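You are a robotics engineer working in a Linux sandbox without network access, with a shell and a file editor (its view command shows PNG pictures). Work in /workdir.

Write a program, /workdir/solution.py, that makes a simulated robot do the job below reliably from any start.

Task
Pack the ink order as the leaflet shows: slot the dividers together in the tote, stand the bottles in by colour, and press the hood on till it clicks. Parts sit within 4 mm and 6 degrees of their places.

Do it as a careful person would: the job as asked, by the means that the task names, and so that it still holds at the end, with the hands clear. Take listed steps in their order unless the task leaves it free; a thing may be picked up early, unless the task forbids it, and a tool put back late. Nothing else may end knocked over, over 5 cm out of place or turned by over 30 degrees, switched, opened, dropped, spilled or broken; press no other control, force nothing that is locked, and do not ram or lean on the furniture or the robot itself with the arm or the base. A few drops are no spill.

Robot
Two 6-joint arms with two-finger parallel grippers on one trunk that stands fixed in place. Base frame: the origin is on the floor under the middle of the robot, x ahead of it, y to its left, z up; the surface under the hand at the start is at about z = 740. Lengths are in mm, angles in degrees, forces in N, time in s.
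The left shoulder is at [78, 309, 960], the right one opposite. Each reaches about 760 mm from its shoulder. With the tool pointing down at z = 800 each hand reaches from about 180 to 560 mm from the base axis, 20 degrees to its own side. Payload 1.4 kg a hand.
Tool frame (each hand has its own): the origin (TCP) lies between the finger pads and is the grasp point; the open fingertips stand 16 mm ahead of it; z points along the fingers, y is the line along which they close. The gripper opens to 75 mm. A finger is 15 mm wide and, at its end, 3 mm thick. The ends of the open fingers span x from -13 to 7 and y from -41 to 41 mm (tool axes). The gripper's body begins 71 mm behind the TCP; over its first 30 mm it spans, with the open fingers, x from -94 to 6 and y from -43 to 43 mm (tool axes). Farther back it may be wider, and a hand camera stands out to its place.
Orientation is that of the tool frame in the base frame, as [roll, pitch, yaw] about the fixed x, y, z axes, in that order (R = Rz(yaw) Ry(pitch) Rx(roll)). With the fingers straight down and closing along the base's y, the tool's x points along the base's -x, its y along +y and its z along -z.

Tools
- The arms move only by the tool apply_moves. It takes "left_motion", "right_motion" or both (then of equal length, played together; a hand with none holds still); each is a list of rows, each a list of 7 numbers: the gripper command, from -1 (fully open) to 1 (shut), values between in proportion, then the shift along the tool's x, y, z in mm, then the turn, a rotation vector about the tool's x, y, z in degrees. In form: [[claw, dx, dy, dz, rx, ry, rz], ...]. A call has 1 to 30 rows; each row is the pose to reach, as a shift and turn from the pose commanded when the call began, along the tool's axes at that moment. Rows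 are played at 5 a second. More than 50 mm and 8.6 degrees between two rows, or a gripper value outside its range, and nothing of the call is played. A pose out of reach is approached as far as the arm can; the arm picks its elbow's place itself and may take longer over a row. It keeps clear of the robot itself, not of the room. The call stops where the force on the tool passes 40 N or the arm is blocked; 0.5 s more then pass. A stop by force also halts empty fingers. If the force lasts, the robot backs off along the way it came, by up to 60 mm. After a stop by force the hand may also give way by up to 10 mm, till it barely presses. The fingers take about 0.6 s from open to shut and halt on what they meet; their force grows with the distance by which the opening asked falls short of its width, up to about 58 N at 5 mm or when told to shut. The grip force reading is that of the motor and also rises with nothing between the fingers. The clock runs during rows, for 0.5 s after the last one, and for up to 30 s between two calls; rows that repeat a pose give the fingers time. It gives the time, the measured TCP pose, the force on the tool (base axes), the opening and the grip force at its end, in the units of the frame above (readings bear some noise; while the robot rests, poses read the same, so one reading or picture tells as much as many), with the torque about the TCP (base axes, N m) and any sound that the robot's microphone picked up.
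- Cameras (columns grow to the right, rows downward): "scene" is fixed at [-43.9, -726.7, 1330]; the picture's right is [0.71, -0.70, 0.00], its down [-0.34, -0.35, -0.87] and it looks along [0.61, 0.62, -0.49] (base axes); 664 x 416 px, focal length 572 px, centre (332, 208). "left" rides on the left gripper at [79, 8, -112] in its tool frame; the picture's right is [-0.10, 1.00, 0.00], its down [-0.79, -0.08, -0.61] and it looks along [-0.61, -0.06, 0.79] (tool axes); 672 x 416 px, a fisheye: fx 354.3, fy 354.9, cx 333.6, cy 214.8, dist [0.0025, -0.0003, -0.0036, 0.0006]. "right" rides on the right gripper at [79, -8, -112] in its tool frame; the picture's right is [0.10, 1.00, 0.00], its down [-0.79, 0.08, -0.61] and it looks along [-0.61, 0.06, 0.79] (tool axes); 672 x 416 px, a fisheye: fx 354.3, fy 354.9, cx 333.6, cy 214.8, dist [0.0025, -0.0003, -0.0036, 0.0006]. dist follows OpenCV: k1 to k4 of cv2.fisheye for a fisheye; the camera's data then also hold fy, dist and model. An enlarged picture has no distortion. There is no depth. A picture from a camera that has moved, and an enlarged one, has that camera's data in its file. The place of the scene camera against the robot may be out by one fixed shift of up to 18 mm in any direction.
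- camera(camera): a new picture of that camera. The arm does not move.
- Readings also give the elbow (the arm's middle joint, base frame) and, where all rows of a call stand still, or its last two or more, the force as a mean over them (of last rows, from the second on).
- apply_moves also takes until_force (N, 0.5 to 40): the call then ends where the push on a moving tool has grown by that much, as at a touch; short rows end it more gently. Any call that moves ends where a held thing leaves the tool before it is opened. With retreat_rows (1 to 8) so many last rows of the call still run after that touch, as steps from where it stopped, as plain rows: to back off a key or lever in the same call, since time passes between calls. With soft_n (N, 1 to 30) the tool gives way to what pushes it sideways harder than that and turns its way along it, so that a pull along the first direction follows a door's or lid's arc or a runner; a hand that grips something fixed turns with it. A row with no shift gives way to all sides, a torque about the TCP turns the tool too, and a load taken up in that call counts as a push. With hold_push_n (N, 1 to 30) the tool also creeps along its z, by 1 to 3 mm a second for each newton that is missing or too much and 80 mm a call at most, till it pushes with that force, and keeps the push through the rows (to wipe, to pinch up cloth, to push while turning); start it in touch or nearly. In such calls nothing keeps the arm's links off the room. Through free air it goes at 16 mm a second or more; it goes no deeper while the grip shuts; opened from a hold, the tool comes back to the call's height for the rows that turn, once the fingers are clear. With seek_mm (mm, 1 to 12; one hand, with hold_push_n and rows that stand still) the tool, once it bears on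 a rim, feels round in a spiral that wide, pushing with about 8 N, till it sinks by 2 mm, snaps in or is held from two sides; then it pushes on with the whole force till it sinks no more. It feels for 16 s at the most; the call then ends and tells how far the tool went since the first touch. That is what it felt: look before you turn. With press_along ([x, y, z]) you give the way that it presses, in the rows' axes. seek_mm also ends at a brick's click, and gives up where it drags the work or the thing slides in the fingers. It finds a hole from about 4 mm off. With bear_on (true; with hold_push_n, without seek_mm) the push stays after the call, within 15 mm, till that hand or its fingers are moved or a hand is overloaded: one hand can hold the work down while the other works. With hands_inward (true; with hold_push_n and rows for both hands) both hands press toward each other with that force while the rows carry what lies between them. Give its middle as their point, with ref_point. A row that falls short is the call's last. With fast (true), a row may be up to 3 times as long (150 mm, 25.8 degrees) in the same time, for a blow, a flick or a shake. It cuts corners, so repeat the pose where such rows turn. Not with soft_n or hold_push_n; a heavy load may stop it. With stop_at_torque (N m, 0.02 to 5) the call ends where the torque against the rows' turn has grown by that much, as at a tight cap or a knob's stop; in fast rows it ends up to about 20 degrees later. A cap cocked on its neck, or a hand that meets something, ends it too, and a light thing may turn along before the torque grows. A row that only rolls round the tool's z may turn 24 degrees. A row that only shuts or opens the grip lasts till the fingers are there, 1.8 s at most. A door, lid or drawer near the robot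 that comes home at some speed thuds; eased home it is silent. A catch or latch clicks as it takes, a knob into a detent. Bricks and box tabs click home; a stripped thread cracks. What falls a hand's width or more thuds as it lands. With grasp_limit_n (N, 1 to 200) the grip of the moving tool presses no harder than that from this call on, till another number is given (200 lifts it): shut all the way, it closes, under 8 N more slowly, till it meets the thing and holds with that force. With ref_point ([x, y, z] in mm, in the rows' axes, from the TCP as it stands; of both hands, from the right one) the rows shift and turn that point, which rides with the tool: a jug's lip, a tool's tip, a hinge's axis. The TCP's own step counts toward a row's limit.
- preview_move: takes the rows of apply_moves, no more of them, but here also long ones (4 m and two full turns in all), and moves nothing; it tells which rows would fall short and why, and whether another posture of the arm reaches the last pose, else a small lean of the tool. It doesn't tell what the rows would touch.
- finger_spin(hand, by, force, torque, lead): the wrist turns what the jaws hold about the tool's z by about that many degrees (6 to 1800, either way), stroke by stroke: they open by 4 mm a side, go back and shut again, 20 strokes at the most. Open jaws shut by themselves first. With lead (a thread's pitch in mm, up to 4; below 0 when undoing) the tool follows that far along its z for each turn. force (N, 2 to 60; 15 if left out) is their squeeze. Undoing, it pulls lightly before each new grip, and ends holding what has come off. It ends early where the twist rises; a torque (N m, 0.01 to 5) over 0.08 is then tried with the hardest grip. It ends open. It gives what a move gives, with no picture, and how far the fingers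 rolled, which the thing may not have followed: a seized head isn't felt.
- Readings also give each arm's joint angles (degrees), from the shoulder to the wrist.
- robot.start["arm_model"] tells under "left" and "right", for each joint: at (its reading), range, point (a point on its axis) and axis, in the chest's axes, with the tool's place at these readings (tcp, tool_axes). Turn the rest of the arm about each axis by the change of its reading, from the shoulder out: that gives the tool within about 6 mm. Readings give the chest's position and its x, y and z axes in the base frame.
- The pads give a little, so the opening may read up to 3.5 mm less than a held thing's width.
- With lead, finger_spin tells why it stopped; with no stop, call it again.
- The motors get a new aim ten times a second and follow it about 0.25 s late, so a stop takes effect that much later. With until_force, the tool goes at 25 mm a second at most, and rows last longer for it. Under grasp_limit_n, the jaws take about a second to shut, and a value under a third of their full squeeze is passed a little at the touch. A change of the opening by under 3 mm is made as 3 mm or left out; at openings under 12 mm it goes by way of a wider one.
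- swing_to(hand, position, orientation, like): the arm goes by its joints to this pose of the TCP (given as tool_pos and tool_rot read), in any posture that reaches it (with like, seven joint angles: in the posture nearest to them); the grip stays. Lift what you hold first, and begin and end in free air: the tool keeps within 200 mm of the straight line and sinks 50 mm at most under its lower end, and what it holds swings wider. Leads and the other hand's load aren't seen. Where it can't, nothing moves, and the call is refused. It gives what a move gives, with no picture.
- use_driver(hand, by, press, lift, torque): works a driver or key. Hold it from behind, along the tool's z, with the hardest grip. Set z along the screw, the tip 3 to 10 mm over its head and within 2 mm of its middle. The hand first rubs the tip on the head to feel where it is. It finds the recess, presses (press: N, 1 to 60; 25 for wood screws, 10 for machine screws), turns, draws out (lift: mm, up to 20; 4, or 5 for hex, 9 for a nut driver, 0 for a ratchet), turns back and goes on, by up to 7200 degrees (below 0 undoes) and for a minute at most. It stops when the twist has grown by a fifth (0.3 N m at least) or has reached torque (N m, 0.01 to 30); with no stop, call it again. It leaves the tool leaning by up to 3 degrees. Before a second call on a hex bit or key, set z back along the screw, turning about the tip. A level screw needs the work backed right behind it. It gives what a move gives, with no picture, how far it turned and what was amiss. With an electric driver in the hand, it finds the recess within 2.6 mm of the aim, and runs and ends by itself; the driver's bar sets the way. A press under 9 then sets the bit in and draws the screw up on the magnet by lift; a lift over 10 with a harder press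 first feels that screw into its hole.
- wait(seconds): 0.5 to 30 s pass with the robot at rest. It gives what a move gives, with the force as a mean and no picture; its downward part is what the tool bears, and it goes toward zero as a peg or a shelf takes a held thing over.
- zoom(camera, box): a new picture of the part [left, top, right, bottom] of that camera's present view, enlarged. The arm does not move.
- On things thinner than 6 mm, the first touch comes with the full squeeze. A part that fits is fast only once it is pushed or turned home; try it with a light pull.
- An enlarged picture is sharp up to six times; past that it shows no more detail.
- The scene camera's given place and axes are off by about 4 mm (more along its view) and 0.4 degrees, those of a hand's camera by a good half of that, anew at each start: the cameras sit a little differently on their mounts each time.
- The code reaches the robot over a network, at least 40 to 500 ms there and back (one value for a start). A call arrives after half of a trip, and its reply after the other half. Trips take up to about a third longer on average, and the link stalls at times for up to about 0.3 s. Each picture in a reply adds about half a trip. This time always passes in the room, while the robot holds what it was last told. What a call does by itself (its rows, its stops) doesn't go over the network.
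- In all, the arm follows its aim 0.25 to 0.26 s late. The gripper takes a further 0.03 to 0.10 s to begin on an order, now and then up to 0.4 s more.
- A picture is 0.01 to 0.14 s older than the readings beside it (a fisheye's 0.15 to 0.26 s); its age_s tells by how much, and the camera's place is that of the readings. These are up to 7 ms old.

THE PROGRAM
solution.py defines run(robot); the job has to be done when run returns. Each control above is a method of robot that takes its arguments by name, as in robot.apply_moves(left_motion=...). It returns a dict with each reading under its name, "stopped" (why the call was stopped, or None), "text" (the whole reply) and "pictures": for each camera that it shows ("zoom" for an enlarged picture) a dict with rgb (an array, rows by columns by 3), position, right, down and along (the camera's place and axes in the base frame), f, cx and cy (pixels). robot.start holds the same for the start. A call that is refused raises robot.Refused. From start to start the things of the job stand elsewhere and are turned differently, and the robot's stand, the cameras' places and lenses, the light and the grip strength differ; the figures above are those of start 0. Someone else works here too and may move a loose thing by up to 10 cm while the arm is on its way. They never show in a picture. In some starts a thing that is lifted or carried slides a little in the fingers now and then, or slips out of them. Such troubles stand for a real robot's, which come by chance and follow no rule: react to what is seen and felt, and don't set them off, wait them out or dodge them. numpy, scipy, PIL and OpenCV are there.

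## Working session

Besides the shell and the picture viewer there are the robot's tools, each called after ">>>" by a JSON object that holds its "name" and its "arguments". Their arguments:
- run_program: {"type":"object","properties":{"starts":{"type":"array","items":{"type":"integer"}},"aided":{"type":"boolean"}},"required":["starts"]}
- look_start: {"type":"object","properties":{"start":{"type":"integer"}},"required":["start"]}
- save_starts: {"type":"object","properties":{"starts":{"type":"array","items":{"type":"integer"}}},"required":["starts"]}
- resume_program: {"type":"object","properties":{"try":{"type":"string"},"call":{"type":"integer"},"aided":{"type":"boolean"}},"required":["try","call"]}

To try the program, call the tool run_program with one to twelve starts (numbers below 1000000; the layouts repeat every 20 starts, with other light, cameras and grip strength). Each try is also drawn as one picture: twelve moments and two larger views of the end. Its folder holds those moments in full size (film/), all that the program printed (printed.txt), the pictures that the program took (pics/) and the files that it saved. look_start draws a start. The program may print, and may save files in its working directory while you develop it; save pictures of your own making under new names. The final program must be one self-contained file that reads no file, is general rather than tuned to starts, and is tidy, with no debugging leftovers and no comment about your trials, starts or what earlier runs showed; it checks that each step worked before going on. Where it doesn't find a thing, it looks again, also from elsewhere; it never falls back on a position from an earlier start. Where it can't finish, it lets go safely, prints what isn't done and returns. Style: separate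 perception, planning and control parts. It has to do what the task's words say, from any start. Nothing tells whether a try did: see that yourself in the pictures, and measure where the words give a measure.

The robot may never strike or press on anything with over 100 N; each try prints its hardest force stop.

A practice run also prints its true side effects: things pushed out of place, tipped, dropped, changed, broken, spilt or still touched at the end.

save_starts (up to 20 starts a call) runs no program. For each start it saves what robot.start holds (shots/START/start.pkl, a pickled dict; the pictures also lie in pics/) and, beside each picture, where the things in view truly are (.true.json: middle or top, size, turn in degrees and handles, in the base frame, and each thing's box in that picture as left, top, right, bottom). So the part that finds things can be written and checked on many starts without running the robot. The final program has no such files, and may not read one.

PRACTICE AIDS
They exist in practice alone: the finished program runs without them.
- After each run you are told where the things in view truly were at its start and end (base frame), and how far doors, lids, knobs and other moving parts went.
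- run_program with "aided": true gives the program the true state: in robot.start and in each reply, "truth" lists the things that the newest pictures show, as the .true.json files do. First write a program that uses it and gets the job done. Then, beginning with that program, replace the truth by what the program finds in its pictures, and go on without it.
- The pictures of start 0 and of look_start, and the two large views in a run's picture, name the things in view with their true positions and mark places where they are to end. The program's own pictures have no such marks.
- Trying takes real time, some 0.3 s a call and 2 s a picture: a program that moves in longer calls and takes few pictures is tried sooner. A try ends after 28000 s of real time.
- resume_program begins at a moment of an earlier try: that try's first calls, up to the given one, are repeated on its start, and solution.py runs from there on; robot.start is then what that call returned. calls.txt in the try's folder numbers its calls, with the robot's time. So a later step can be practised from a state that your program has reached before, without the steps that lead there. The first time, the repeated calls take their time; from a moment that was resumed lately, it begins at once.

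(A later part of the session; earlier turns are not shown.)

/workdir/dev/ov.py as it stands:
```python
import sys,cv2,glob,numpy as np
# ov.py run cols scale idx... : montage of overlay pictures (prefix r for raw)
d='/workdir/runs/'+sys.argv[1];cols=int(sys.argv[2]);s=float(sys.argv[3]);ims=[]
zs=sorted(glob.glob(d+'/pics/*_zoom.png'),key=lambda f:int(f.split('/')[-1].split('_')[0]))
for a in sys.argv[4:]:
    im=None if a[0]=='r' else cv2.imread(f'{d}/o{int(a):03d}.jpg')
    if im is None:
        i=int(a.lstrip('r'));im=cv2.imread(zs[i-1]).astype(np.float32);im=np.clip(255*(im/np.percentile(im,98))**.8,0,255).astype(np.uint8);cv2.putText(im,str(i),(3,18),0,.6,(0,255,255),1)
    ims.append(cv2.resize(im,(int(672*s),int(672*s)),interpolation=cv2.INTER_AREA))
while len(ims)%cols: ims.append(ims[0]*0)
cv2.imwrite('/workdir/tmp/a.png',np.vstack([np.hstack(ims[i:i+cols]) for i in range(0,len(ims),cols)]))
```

```bash
cd /workdir; for s in 0 3 9 13; do echo $s; awk '/== set_bottle/{exit} 1' runs/017_start$s/log.txt | grep -E "seated|feel" | awk '{printf "%s ", $0} END{print ""}' | sed 's/  feel/\nf/g; s/  seated//g; s/True//g' | tail -5; grep -E "== set_bottle.*call|== take_bottle.*call" runs/017_start$s/log.txt | awk '{printf "%s ", $6-p; p=$6} END{print ""}'; done; python dev/ov.py 017_start0 3 .65 r95 132 133
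```

```text
0
f  [-0.6 -1.6 -4.9 0.1 -2.2 -0.4]   [0.8 0.2 0.0 -0.1 -0.0 0.1] 
f  [-0.3 0.1 -7.1 0.1 -2.2 -0.1]   [0.7 -0.4 0.6 0.2 -0.2 -0.0]   [0.5 0.1 0.1 0.2 -0.0 -0.0] 
f  [-0.5 -1.2 -10.3 -0.3 -2.9 0.3]   [0.9 -1.5 1.7 0.0 -0.6 -0.1]   [0.6 -1.3 0.4 0.0 -0.0 -0.3] 
f  [-0.7 -2.0 -13.3 0.1 -2.3 -0.1]   [0.4 -0.6 1.0 0.1 -0.3 0.3]   [0.5 -0.1 0.8 0.1 0.0 0.2] 
f  [-1.0 -1.9 -12.1 -0.7 -2.3 0.3]   [0.2 -1.0 1.2 -0.6 -0.1 -0.5]   [-0.1 0.0 0.4 0.0 0.2 -0.2] 
154 8 29 12 20 8 20 10 16 10 
3
f  [-0.0 -1.9 -4.0 0.0 -2.1 -0.8]   [-0.3 0.2 0.1 0.1 -0.1 -0.1] 
f  [-1.0 0.3 -8.8 -0.1 -1.8 -0.1]   [-0.5 0.8 -0.3 0.2 0.1 0.1]   [-0.1 1.0 0.2 0.2 0.1 0.1] 
f  [-0.5 1.2 -12.7 0.0 -2.5 -0.6]   [-1.2 -1.0 -6.1 -0.1 0.3 0.2]   [0.7 -0.9 -0.2 0.2 -0.1 0.1] 
f  [-0.9 -2.1 -11.6 -1.4 -2.4 0.7]   [0.6 -1.0 1.3 -0.1 -0.2 -0.4]   [0.4 -0.1 1.1 0.2 -0.0 -0.4] 
f  [-0.4 -1.5 -11.5 -0.8 -2.2 0.1]   [0.4 -1.4 1.4 -0.2 -0.6 -0.4]   [-0.1 -0.4 0.6 0.5 0.1 -0.3] 
162 6 12 8 20 8 16 10 10 8 26 6 18 10 18 8 10 8 22 8 20 8 16 8 
9
f  [-0.7 -2.0 -3.3 0.2 -2.1 -0.3]   [-0.4 -0.0 0.2 -0.5 -0.1 -0.0] 
f  [-0.5 0.5 -4.8 -0.3 -2.0 0.0]   [0.9 1.0 0.5 0.3 -0.1 0.1]   [0.8 0.9 0.2 0.1 0.0 0.1] 
f  [-0.6 1.5 -11.6 -0.0 -2.2 0.0]   [0.7 1.0 1.4 -0.1 -0.2 -0.1]   [0.6 0.8 0.6 0.0 0.0 0.1] 
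f  [-0.8 -2.1 -9.5 0.1 -3.1 1.0]   [0.0 -2.0 1.4 -0.5 0.3 -0.2]   [0.3 -1.0 1.1 0.0 0.1 -0.6] 
f  [-0.5 0.1 -12.8 0.0 -2.4 0.3]   [0.1 0.4 0.4 -0.2 0.2 -0.3]   [0.2 -0.2 -0.2 0.1 0.2 0.2] 
160 10 14 6 43 6 38 6 14 6 10 8 14 8 
13
f  [-0.5 -1.4 -5.9 -0.3 -2.3 -0.3]   [0.1 -0.0 -0.0 0.2 -0.0 0.1] 
f  [-0.4 -0.5 -8.5 0.1 -1.9 -0.3]   [0.0 0.6 0.2 0.5 0.0 0.2]   [0.1 0.5 0.1 0.0 0.0 0.1] 
f  [-0.7 -0.0 -12.1 0.6 -2.2 -0.6]   [-0.4 -1.3 -4.4 -0.0 0.0 0.2]   [-0.0 -1.3 -0.1 0.3 -0.0 0.3] 
f  [-0.1 2.0 -12.8 -0.4 -2.4 -0.1]   [1.7 2.7 0.1 -0.5 -0.4 -0.0]   [0.9 0.8 -0.2 0.0 -0.2 0.4] 
f  [-1.0 -2.6 -11.8 -0.7 -2.0 -0.4]   [0.8 -0.7 1.0 -0.0 -0.8 0.2]   [0.4 -0.1 0.0 0.0 -0.1 0.1] 
162 6 20 6 14 8 22 6 14 6 
```

View /workdir/tmp/a.png

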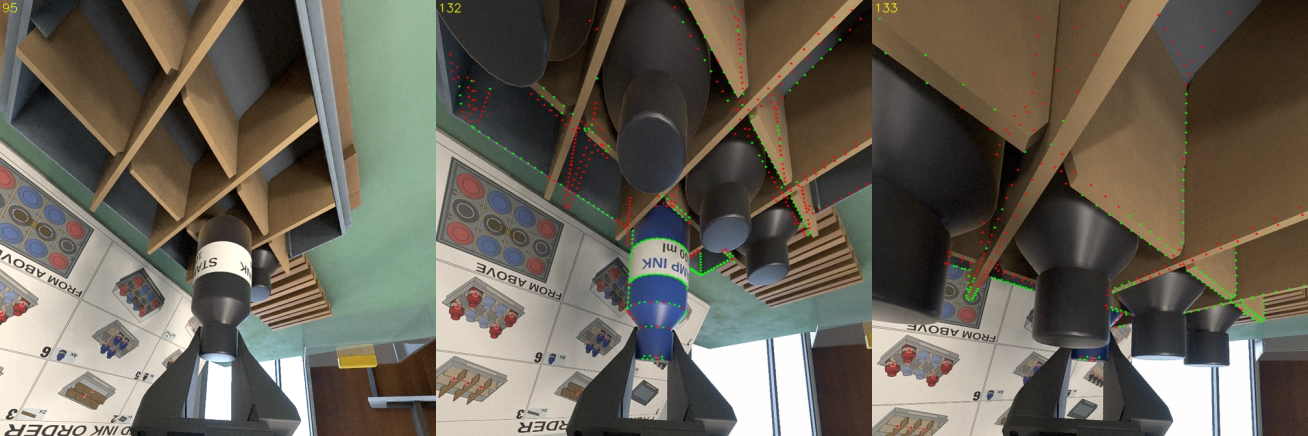

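```bash
cd /workdir; ls; wc -l src/*; cat mk.sh; cat src/10_geometry* src/20_models* src/25_kin*
```

```text
dev
mk.sh
pics
runs
shots
solution.py
src
start0
tmp
  196 src/10_geometry.py
  150 src/20_models.py
   63 src/25_kinematics.py
  273 src/30_vision.py
  262 src/40_scene.py
  238 src/50_planning.py
  179 src/60_control.py
  362 src/70_job.py
 1723 total
#!/bin/bash
# mk.sh [extra dev files]: build solution.py
cd /workdir && cat src/[0-9]*.py "$@" > solution.py && python -c "import ast;ast.parse(open('solution.py').read())" && wc -l solution.py
import itertools
from dataclasses import dataclass, field

import cv2
import numpy as np
from scipy.ndimage import distance_transform_edt
from scipy.optimize import least_squares
from scipy.spatial import ConvexHull
from scipy.spatial.transform import Rotation

# =============================================================================
# Geometry.  Lengths are in mm, angles in degrees, poses are 4 x 4 matrices.
# =============================================================================

UP = np.array([0.0, 0.0, 1.0])


def turn(vector):
    """Rotation matrix of a rotation vector."""
    return cv2.Rodrigues(np.radians(np.asarray(vector, float)))[0]


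def turn_of(matrix):
    """Rotation vector of a rotation matrix."""
    return Rotation.from_matrix(matrix[:3, :3]).as_rotvec(degrees=True)


def pose(position=(0, 0, 0), rotation=None):
    result = np.eye(4)
    result[:3, 3] = position
    if rotation is not None:
        result[:3, :3] = rotation
    return result


def upright(position, yaw=0.0):
    return pose(position, turn([0, 0, yaw]))


def yaw_of(frame):
    return np.degrees(np.arctan2(frame[1, 0], frame[0, 0]))


def inverse(frame):
    return pose(-frame[:3, :3].T @ frame[:3, 3], frame[:3, :3].T)


def apply(frame, points):
    return np.asarray(points, float) @ frame[:3, :3].T + frame[:3, 3]


def nudge(frame, step):
    """The frame after a shift and a turn along its own axes."""
    return frame @ pose(step[:3], turn(step[3:]))


def offset(start, end):
    """The shift and turn, along the axes of start, that lead to end."""
    change = inverse(start) @ end
    return np.r_[change[:3, 3], turn_of(change)]


def shifted(frame, shift):
    return pose(shift) @ frame


def turned_about(frame, point, rotation_vector):
    return pose(point) @ pose(rotation=turn(rotation_vector)) @ pose(-np.asarray(point)) @ frame


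def slopes_of(function, size, step=1e-3):
    """The Jacobian at zero of a function of a vector."""
    here = function(np.zeros(size))
    return np.array([function(step * e) - here for e in np.eye(size)]).T / step


def nearest_rotation(columns):
    u, _, v = np.linalg.svd(np.array(columns, float).T)
    return u @ v


def unit(vectors):
    return vectors / (np.linalg.norm(vectors, axis=-1, keepdims=True) + 1e-12)


def angle_between(a, b):
    return np.degrees(np.arccos(np.clip(unit(a) @ unit(b), -1, 1)))


def wrap(angle, period=360.0):
    return (angle + period / 2) % period - period / 2


def tool_rotation(heading, lean):
    """Fingers down and closing level, leaning forward along the heading."""
    return turn([0, 0, heading]) @ turn([0, -lean, 0]) @ np.diag([-1.0, 1.0, -1.0])


class Solid:
    """A convex piece of one material: its bounding planes and its edges."""

    def __init__(self, corners, material, edged=True):
        self.corners = np.array(corners, float)
        self.material = material
        hull = ConvexHull(self.corners)
        self.planes = np.unique(hull.equations.round(5), axis=0)
        self.edges = []
        for face, others in enumerate(hull.neighbors if edged else []):
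            for other in others[others > face]:
                if hull.equations[face, :3] @ hull.equations[other, :3] < 0.98:
                    ends = np.intersect1d(hull.simplices[face], hull.simplices[other])
                    self.edges.append(self.corners[ends])


def block(xs, ys, zs, material, edged=True):
    return Solid(list(itertools.product(xs, ys, zs)), material, edged)


class Body:
    """A rigid thing, made of convex solids."""

    def __init__(self, solids):
        self.solids = solids
        self.materials = np.array([solid.material for solid in solids])
        most = max(len(solid.planes) for solid in solids)
        self.planes = np.array([np.resize(s.planes, (most, 4)) for s in solids], np.float32)
        self.corners = np.vstack([solid.corners for solid in solids])
        self.middle = (self.corners.min(0) + self.corners.max(0)) / 2
        self.radius = np.linalg.norm(self.corners - self.middle, axis=1).max()

    def outline(self, eye, spacing):
        """Points along the edges, with the edges' directions."""
        points, directions = [np.zeros((0, 3))], [np.zeros((0, 3))]
        for start, end in (edge for solid in self.solids for edge in solid.edges):
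            length = np.linalg.norm(end - start)
            if length > 2.5:
                count = int(np.ceil(length / spacing))
                points.append(start + np.outer((np.arange(count) + 0.5) / count, end - start))
                directions.append(np.tile((end - start) / length, (count, 1)))
        return np.vstack(points), np.vstack(directions)

    def hit(self, eye, rays):
        """Distance, material and face normal where unit rays first meet the body."""
        distance = np.full(len(rays), np.inf)
        material = np.zeros(len(rays), int)
        normal = np.zeros((len(rays), 3))
        to_middle = self.middle - eye
        ahead = np.maximum(rays @ to_middle, 0)
        near = np.flatnonzero(to_middle @ to_middle - ahead ** 2 < self.radius ** 2)
        if len(near):
            height = self.planes[..., :3] @ eye.astype(np.float32) + self.planes[..., 3]
            slope = self.planes[..., :3] @ rays[near].T.astype(np.float32) + np.float32(1e-9)
            crossing = -height[..., None] / slope
            entries = np.where(slope < 0, crossing, np.float32(-np.inf))
            entry = entries.max(1)
            leave = np.where(slope > 0, crossing, np.float32(np.inf)).min(1)
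            entry[(entry > leave) | (entry < 0)] = np.inf
            first, index = entry.argmin(0), np.arange(len(near))
            distance[near] = entry[first, index]
            material[near] = self.materials[first]
            normal[near] = self.planes[first, entries[first, :, index].argmax(1), :3]
        return distance, material, normal

    def clearance(self, points):
        """A lower bound on each point's distance from the body; negative inside."""
        heights = self.planes[..., :3] @ points.T.astype(np.float32) + self.planes[..., 3:]
        return heights.max(1).min(0)


class RoundBody(Body):
    """A body turned about its z axis, from bands (r0, z0, r1, z1, material)."""

    def __init__(self, bands, sides=20):
        self.bands = bands
        angles = np.linspace(0, 2 * np.pi, sides, endpoint=False)
        ring = np.c_[np.cos(angles), np.sin(angles)] / np.cos(np.pi / sides) ** 0.5
        super().__init__([
            Solid([[*(r * p), z] for r, z in ((r0, z0), (r1, z1)) for p in ring], material, False)
            for r0, z0, r1, z1, material in bands])

    def outline(self, eye, spacing):
        points, directions = [], []
        for r, z in {end for band in self.bands for end in (band[:2], band[2:4])}:
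            angles = np.linspace(0, 2 * np.pi, int(2 * np.pi * r / spacing), endpoint=False)
            points.append(np.c_[r * np.cos(angles), r * np.sin(angles), np.full(len(angles), z)])
            directions.append(np.c_[-np.sin(angles), np.cos(angles), 0 * angles])
        for r0, z0, r1, z1, _ in self.bands:
            grazing = (r0 + (r1 - r0) / (z1 - z0) * (eye[2] - z0)) / (np.hypot(*eye[:2]) + 1e-9)
            count = int(np.ceil((z1 - z0) / spacing))
            for side in (-1, 1) if abs(grazing) < 1 else ():
                angle = np.arctan2(eye[1], eye[0]) + side * np.arccos(grazing)
                start, end = (np.array([r * np.cos(angle), r * np.sin(angle), z])
                              for r, z in ((r0, z0), (r1, z1)))
                points.append(start + np.outer((np.arange(count) + 0.5) / count, end - start))
                directions.append(np.tile(unit(end - start), (count, 1)))
        return np.vstack(points), np.vstack(directions)


# =============================================================================
# The shapes of the things and of the hand.
# =============================================================================

OTHER, HAND, PLASTIC, WOOD, CARD, LABEL, BLACK, BLUE, RED, YELLOW, CLEAR, GREEN = range(12)

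TABLE = 740.0
TOTE_INSIDE = (74.5, 99.5)      # half sizes; the tote's y axis is its long one
TOTE_FLOOR, TOTE_RIM, TOTE_FLANGE = 7.6, 61.9, 49.2
PITCH = 50.0                    # from cell to cell
LONG, SHORT, DIVIDER_HEIGHT = 197.0, 147.0, 72.0
DIVIDER_TOP = TOTE_FLOOR + DIVIDER_HEIGHT
RACK_FLOOR, RACK_PITCH, RACK_BARS = 6.0, 38.0, 24.0
BOTTLE_RADIUS, BOTTLE_HEIGHT, CAP_RADIUS = 21.5, 102.0, 13.0
HOOD_SIZE = (105.5, 80.6, 67.0)  # half length, half width, height
HANDLE_SIZE = (33.3, 7.2, 24.0)
FULL_OPENING = 75.0
# Sections of a finger in the tool frame: z, x from, x to, thickness.
FINGER = np.array([(16, -8.9, 4.9, 2.9), (0, -19.6, 5.6, 4.4), (-30, -55, 5.5, 14.2), (-58, -95, 6, 23)])


def tote_body():
    """The tote, over the origin on the table."""
    (a, b), wall = TOTE_INSIDE, 3.05
    solids = [block((-a - wall, a + wall), (-b - wall, b + wall), (4.5, TOTE_FLOOR), PLASTIC),
              block((-a - wall - 0.2, -a - wall), (-60.1, 60.1), (13.5, 37.5), LABEL)]
    section = [(0, TOTE_FLOOR), (wall, TOTE_FLOOR), (wall, 58.85), (0.8, TOTE_RIM), (0, TOTE_RIM)]
    rib = [(2, TOTE_FLOOR), (5.25, TOTE_FLOOR), (5.25, 61.1), (4.95, 61.1), (2, 55.8)]
    flange = (TOTE_FLANGE - 4.6, TOTE_FLANGE)
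    for s in (-1, 1):
        solids += [
            Solid([(s * (a + d), e * (b + d), z) for d, z in section for e in (-1, 1)], PLASTIC),
            Solid([(e * (a + d), s * (b + d), z) for d, z in section for e in (-1, 1)], PLASTIC),
            block((s * (a + wall), s * (a + 9)), (-b - wall, b + wall), flange, PLASTIC),
            block((-a - 9, a + 9), (s * (b + wall), s * (b + 9)), flange, PLASTIC)]
        for e in (-1, 1):
            solids += [Solid([(e * PITCH / 2 + k * d, s * y, z) for d, z in rib for y in (b, b - 6)],
                             PLASTIC) for k in (-1, 1)]
    return Body(solids)


def nest_body():
    """The wooden nest, in which the tote has about a millimetre of play."""
    solids = [block((-94.35, 94.35), (-119.3, 119.3), (0, 4.5), WOOD)]
    for e, s in itertools.product((-1, 1), repeat=2):
        solids += [block((e * 94.35, e * 78.85), (s * 103.8, s * 69.7), (4.5, 17.2), WOOD),
                   block((e * 94.35, e * 44.75), (s * 119.3, s * 103.8), (4.5, 17.2), WOOD)]
    return Body(solids)


def divider_body(length):
    """A divider along x, standing on the origin: long with slots up, short with slots down."""
    slots = (-PITCH, 0, PITCH) if length == LONG else (-PITCH / 2, PITCH / 2)
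    cuts, root, top = [-length / 2, *slots, length / 2], 35.3, DIVIDER_HEIGHT

    def flank(x, side):
        if x not in slots:
            return [(x, root), (x, top)]
        return [(x + 2 * side, root), (x + 2 * side, top - 6.2), (x + 5 * side, top)]

    faces = [[(x, z) for x in (cuts[0], cuts[-1]) for z in (0, root)]]
    faces += [flank(left, 1) + flank(right, -1) for left, right in zip(cuts, cuts[1:])]
    return Body([Solid([(x, y, z if length == LONG else top - z) for x, z in face for y in (-1.5, 1.5)],
                       CARD) for face in faces])


def rack_body():
    """The empty rack, standing on the origin; its grooves run along x."""
    solids = [block((-61, 61), (-95, 95), (0, RACK_FLOOR), WOOD)]
    solids += [block((-60, 60), (y + 2 * s, y + 12 * s), (RACK_FLOOR, RACK_BARS), WOOD)
               for y in RACK_PITCH * np.arange(-2, 3) for s in (-1, 1)]
    return Body(solids)


def bottle_body(colour):
    r = BOTTLE_RADIUS
    return RoundBody([(r, 0, r, 24.4, CLEAR), (21.85, 24.4, 21.85, 49.6, LABEL),
                      (r, 49.6, r, 68, colour), (r, 68, 10, 82, colour),
                      (CAP_RADIUS, 82, CAP_RADIUS, BOTTLE_HEIGHT, colour)])


def hood_body(walls):
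    """The hood along x, standing on the origin.  Pictures hardly show its walls."""
    (a, b, top), (c, d, high) = HOOD_SIZE, HANDLE_SIZE
    return Body([block((-c, c), (-d, d), (top, top + high), YELLOW),
                 block((-a, a), (-b, b), (0 if walls else top - 0.3, top), CLEAR)])


def hand_body(opening, margin=0.0):
    """Fingers, body and wrist in the tool frame, grown by a margin."""
    half, m = opening / 2, margin
    wide = max(43, half + 24) + m
    sections = (FINGER + [[m, 0, 0, 0], [0] * 4, [0] * 4, [0] * 4]).tolist()
    solids = [block((-95 - m, 7 + m), (-wide, wide), (-92, -56 + m), HAND, False),
              block((-86, -14 + m), (-30 - m, 30 + m), (-200, -92), HAND, False)]
    for s in (-1, 1):
        solids += [Solid([(x, s * y, z) for z, x0, x1, thick in pair
                          for x in (x0 - m, x1 + m) for y in (half - m, half + thick + m)], HAND, False)
                   for pair in zip(sections, sections[1:])]
    return Body(solids)


def fingertips_body():
    """The ends of the fully open fingers, for finding them in the hand's own picture."""
    return Body([Solid([(x, s * y, z) for z, x0, x1, thick in FINGER[:2] for x in (x0, x1)
                        for y in (FULL_OPENING / 2, FULL_OPENING / 2 + thick)], CLEAR) for s in (-1, 1)])


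def hand_probes(opening):
    """Points on the fingers, and on the rest of the hand, for telling what it would touch."""
    half, wide = opening / 2, max(43, opening / 2 + 24)
    fingers = [(x, s * y, z) for z in (16, 8, 0, -8, -18, -30, -44) for s in (-1, 1)
               for x0, x1, thick in [[np.interp(-z, -FINGER[:, 0], FINGER[:, k]) for k in (1, 2, 3)]]
               for x in np.linspace(x0, x1, 3) for y in (half, half + thick)]
    rest = [(x, y, z) for x in (-95, -60, -25, 7) for y in np.linspace(-wide, wide, 5) for z in (-58, -92)]
    rest += list(itertools.product((73, 88, 102), (-20, 0, 20), (-137, -123, -109)))
    rest += [(x, 0, -123) for x in (15, 35, 55)]
    rest += [(-44 + 38 * np.cos(a), 38 * np.sin(a), z) for a in np.arange(6) * np.pi / 3
             for z in (-130, -180, -240)]
    return np.array(fingers), np.array(rest, float)


def joined(parts):
    """One body of several (body, pose) pairs."""
    return Body([Solid(apply(frame, solid.corners), solid.material)
                 for body, frame in parts for solid in body.solids])


TOTE, NEST, RACK = tote_body(), nest_body(), rack_body()
DIVIDERS = {length: divider_body(length) for length in (LONG, SHORT)}
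BOTTLES = {colour: bottle_body(colour) for colour in (BLACK, BLUE, RED)}
COLOUR_NAMES = {BLACK: "black", BLUE: "blue", RED: "red"}
BOTTLE_TOP = np.array([(r * np.cos(a), r * np.sin(a), z) for a in np.arange(8) * np.pi / 4
                       for r, z in ((10, BOTTLE_HEIGHT), (18, 71))])
RACK_LENGTHS = (SHORT, SHORT, SHORT, LONG, LONG)
RACK_PLACES = [pose([0, RACK_PITCH * (i - 2), RACK_FLOOR]) for i in range(5)]
FULL_RACK = joined([(RACK, np.eye(4))] + [(DIVIDERS[n], p) for n, p in zip(RACK_LENGTHS, RACK_PLACES)])
HOOD, HOOD_HULL = hood_body(walls=False), hood_body(walls=True)
HANDLE = Body(HOOD.solids[:1])
BOTTLE_HULL = RoundBody([(22, 0, 22, 74, OTHER), (14, 74, 14, BOTTLE_HEIGHT, OTHER)], sides=8)
TOTE_HULL = Body(
    [block((-95, 95), (-120, 120), (0, 18), OTHER)]
    + [block((74.5 * s, 83.5 * s), (-108.5, 108.5), (0, TOTE_RIM), OTHER) for s in (-1, 1)]
    + [block((-83.5, 83.5), (93.5 * s, 108.5 * s), (0, TOTE_RIM), OTHER) for s in (-1, 1)])
RACK_HULL = Body([block((-61, 61), (-95, 95), (0, RACK_BARS), OTHER)])
# The room that the leaflet may take up, in the tote's frame.
LEAFLET_HULL = Body([Solid([(x, y, z) for x, z in ((125, 0), (215, 270), (400, 0), (400, 270))
                            for y in (-240, 240)], OTHER)])


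# =============================================================================
# The arms' kinematics.
# =============================================================================

class Linkage:
    """One arm: a swivel, three parallel joints, a sideways wrist joint and a roll."""

    def __init__(self, start, side):
        model = start["arm_model"][side]
        used = np.linalg.norm(model["axis"], axis=1) > 0.5
        self.at, self.limits = np.array(model["at"])[used], np.array(model["range"])[used]
        self.points = np.array(model["point"])[used] + start["chest position"]
        self.axes = unit(np.array(model["axis"])[used])
        self.tool = pose(np.add(model["tcp"], start["chest position"]), nearest_rotation(model["tool_axes"]))
        _, shoulder, elbow, pitch, swing, roll = self.points
        wrist = roll + self.axes[5] * ((swing - roll) @ self.axes[5])
        self.wrist = apply(inverse(self.tool), wrist)
        self.lengths = np.linalg.norm(np.diff([shoulder, elbow, pitch, wrist], axis=0), axis=1)
        angles = self._angles(self.tool)[0]
        self.signs = np.sign(wrap(self._angles(self.forward(self.at + 1)[0])[0] - angles))
        self.zero = self.at - self.signs * angles

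    def forward(self, joints):
        """The tool's pose, and each joint's point and axis."""
        frame, points, axes = np.eye(4), [], []
        for point, axis, change in zip(self.points, self.axes, joints - self.at):
            points.append(apply(frame, point))
            axes.append(frame[:3, :3] @ axis)
            rotation = turn(axis * change)
            frame = frame @ pose(point - rotation @ point, rotation)
        return frame @ self.tool, np.array(points), np.array(axes)

    def _angles(self, tools):
        upper, lower, hand = self.lengths
        x, z = tools[..., :3, 0], tools[..., :3, 2]
        wrist = tools[..., :3, :3] @ self.wrist + tools[..., :3, 3]
        out = unit((wrist - self.points[0]) * [1, 1, 0])
        left = np.cross(UP, out)
        link = unit(z - left * np.sum(z * left, -1, keepdims=True))
        span = wrist - hand * link - self.points[1, 2] * UP - self.points[0] * [1, 1, 0]
        ahead = np.sum(span * out, -1) - np.hypot(*(self.points[1] - self.points[0])[:2])
        far = np.hypot(ahead, span[..., 2])
        bend = np.arccos(np.clip((far ** 2 - upper ** 2 - lower ** 2) / (2 * upper * lower), -1, 1))
        shoulder = np.arctan2(ahead, span[..., 2]) - np.arctan2(lower * np.sin(bend),
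                                                                upper + lower * np.cos(bend))
        pitch = np.pi / 2 - np.arctan2(link[..., 2], np.sum(link * out, -1))
        across = np.cross(link, left)
        angles = [np.arctan2(out[..., 1], out[..., 0]), shoulder, bend, pitch - shoulder - bend,
                  np.arcsin(np.sum(z * left, -1)),
                  np.arctan2(np.sum(np.cross(x, across) * z, -1), -np.sum(x * across, -1))]
        return np.degrees(np.stack(angles, -1)), upper + lower - far

    def solve(self, tools):
        """The joint angles for tool poses, and the reach that is left, in mm."""
        angles, slack = self._angles(np.asarray(tools))
        return wrap(self.signs * angles + self.zero), slack

    def room(self, joints):
        """The degrees left to the nearest joint limit, or to a nearly straight elbow."""
        to_limit = np.minimum(joints - self.limits[:, 0], self.limits[:, 1] - joints).min(-1)
        return np.minimum(2 * (to_limit - 1.5), joints[..., 2] - self.zero[2] - 19)
```

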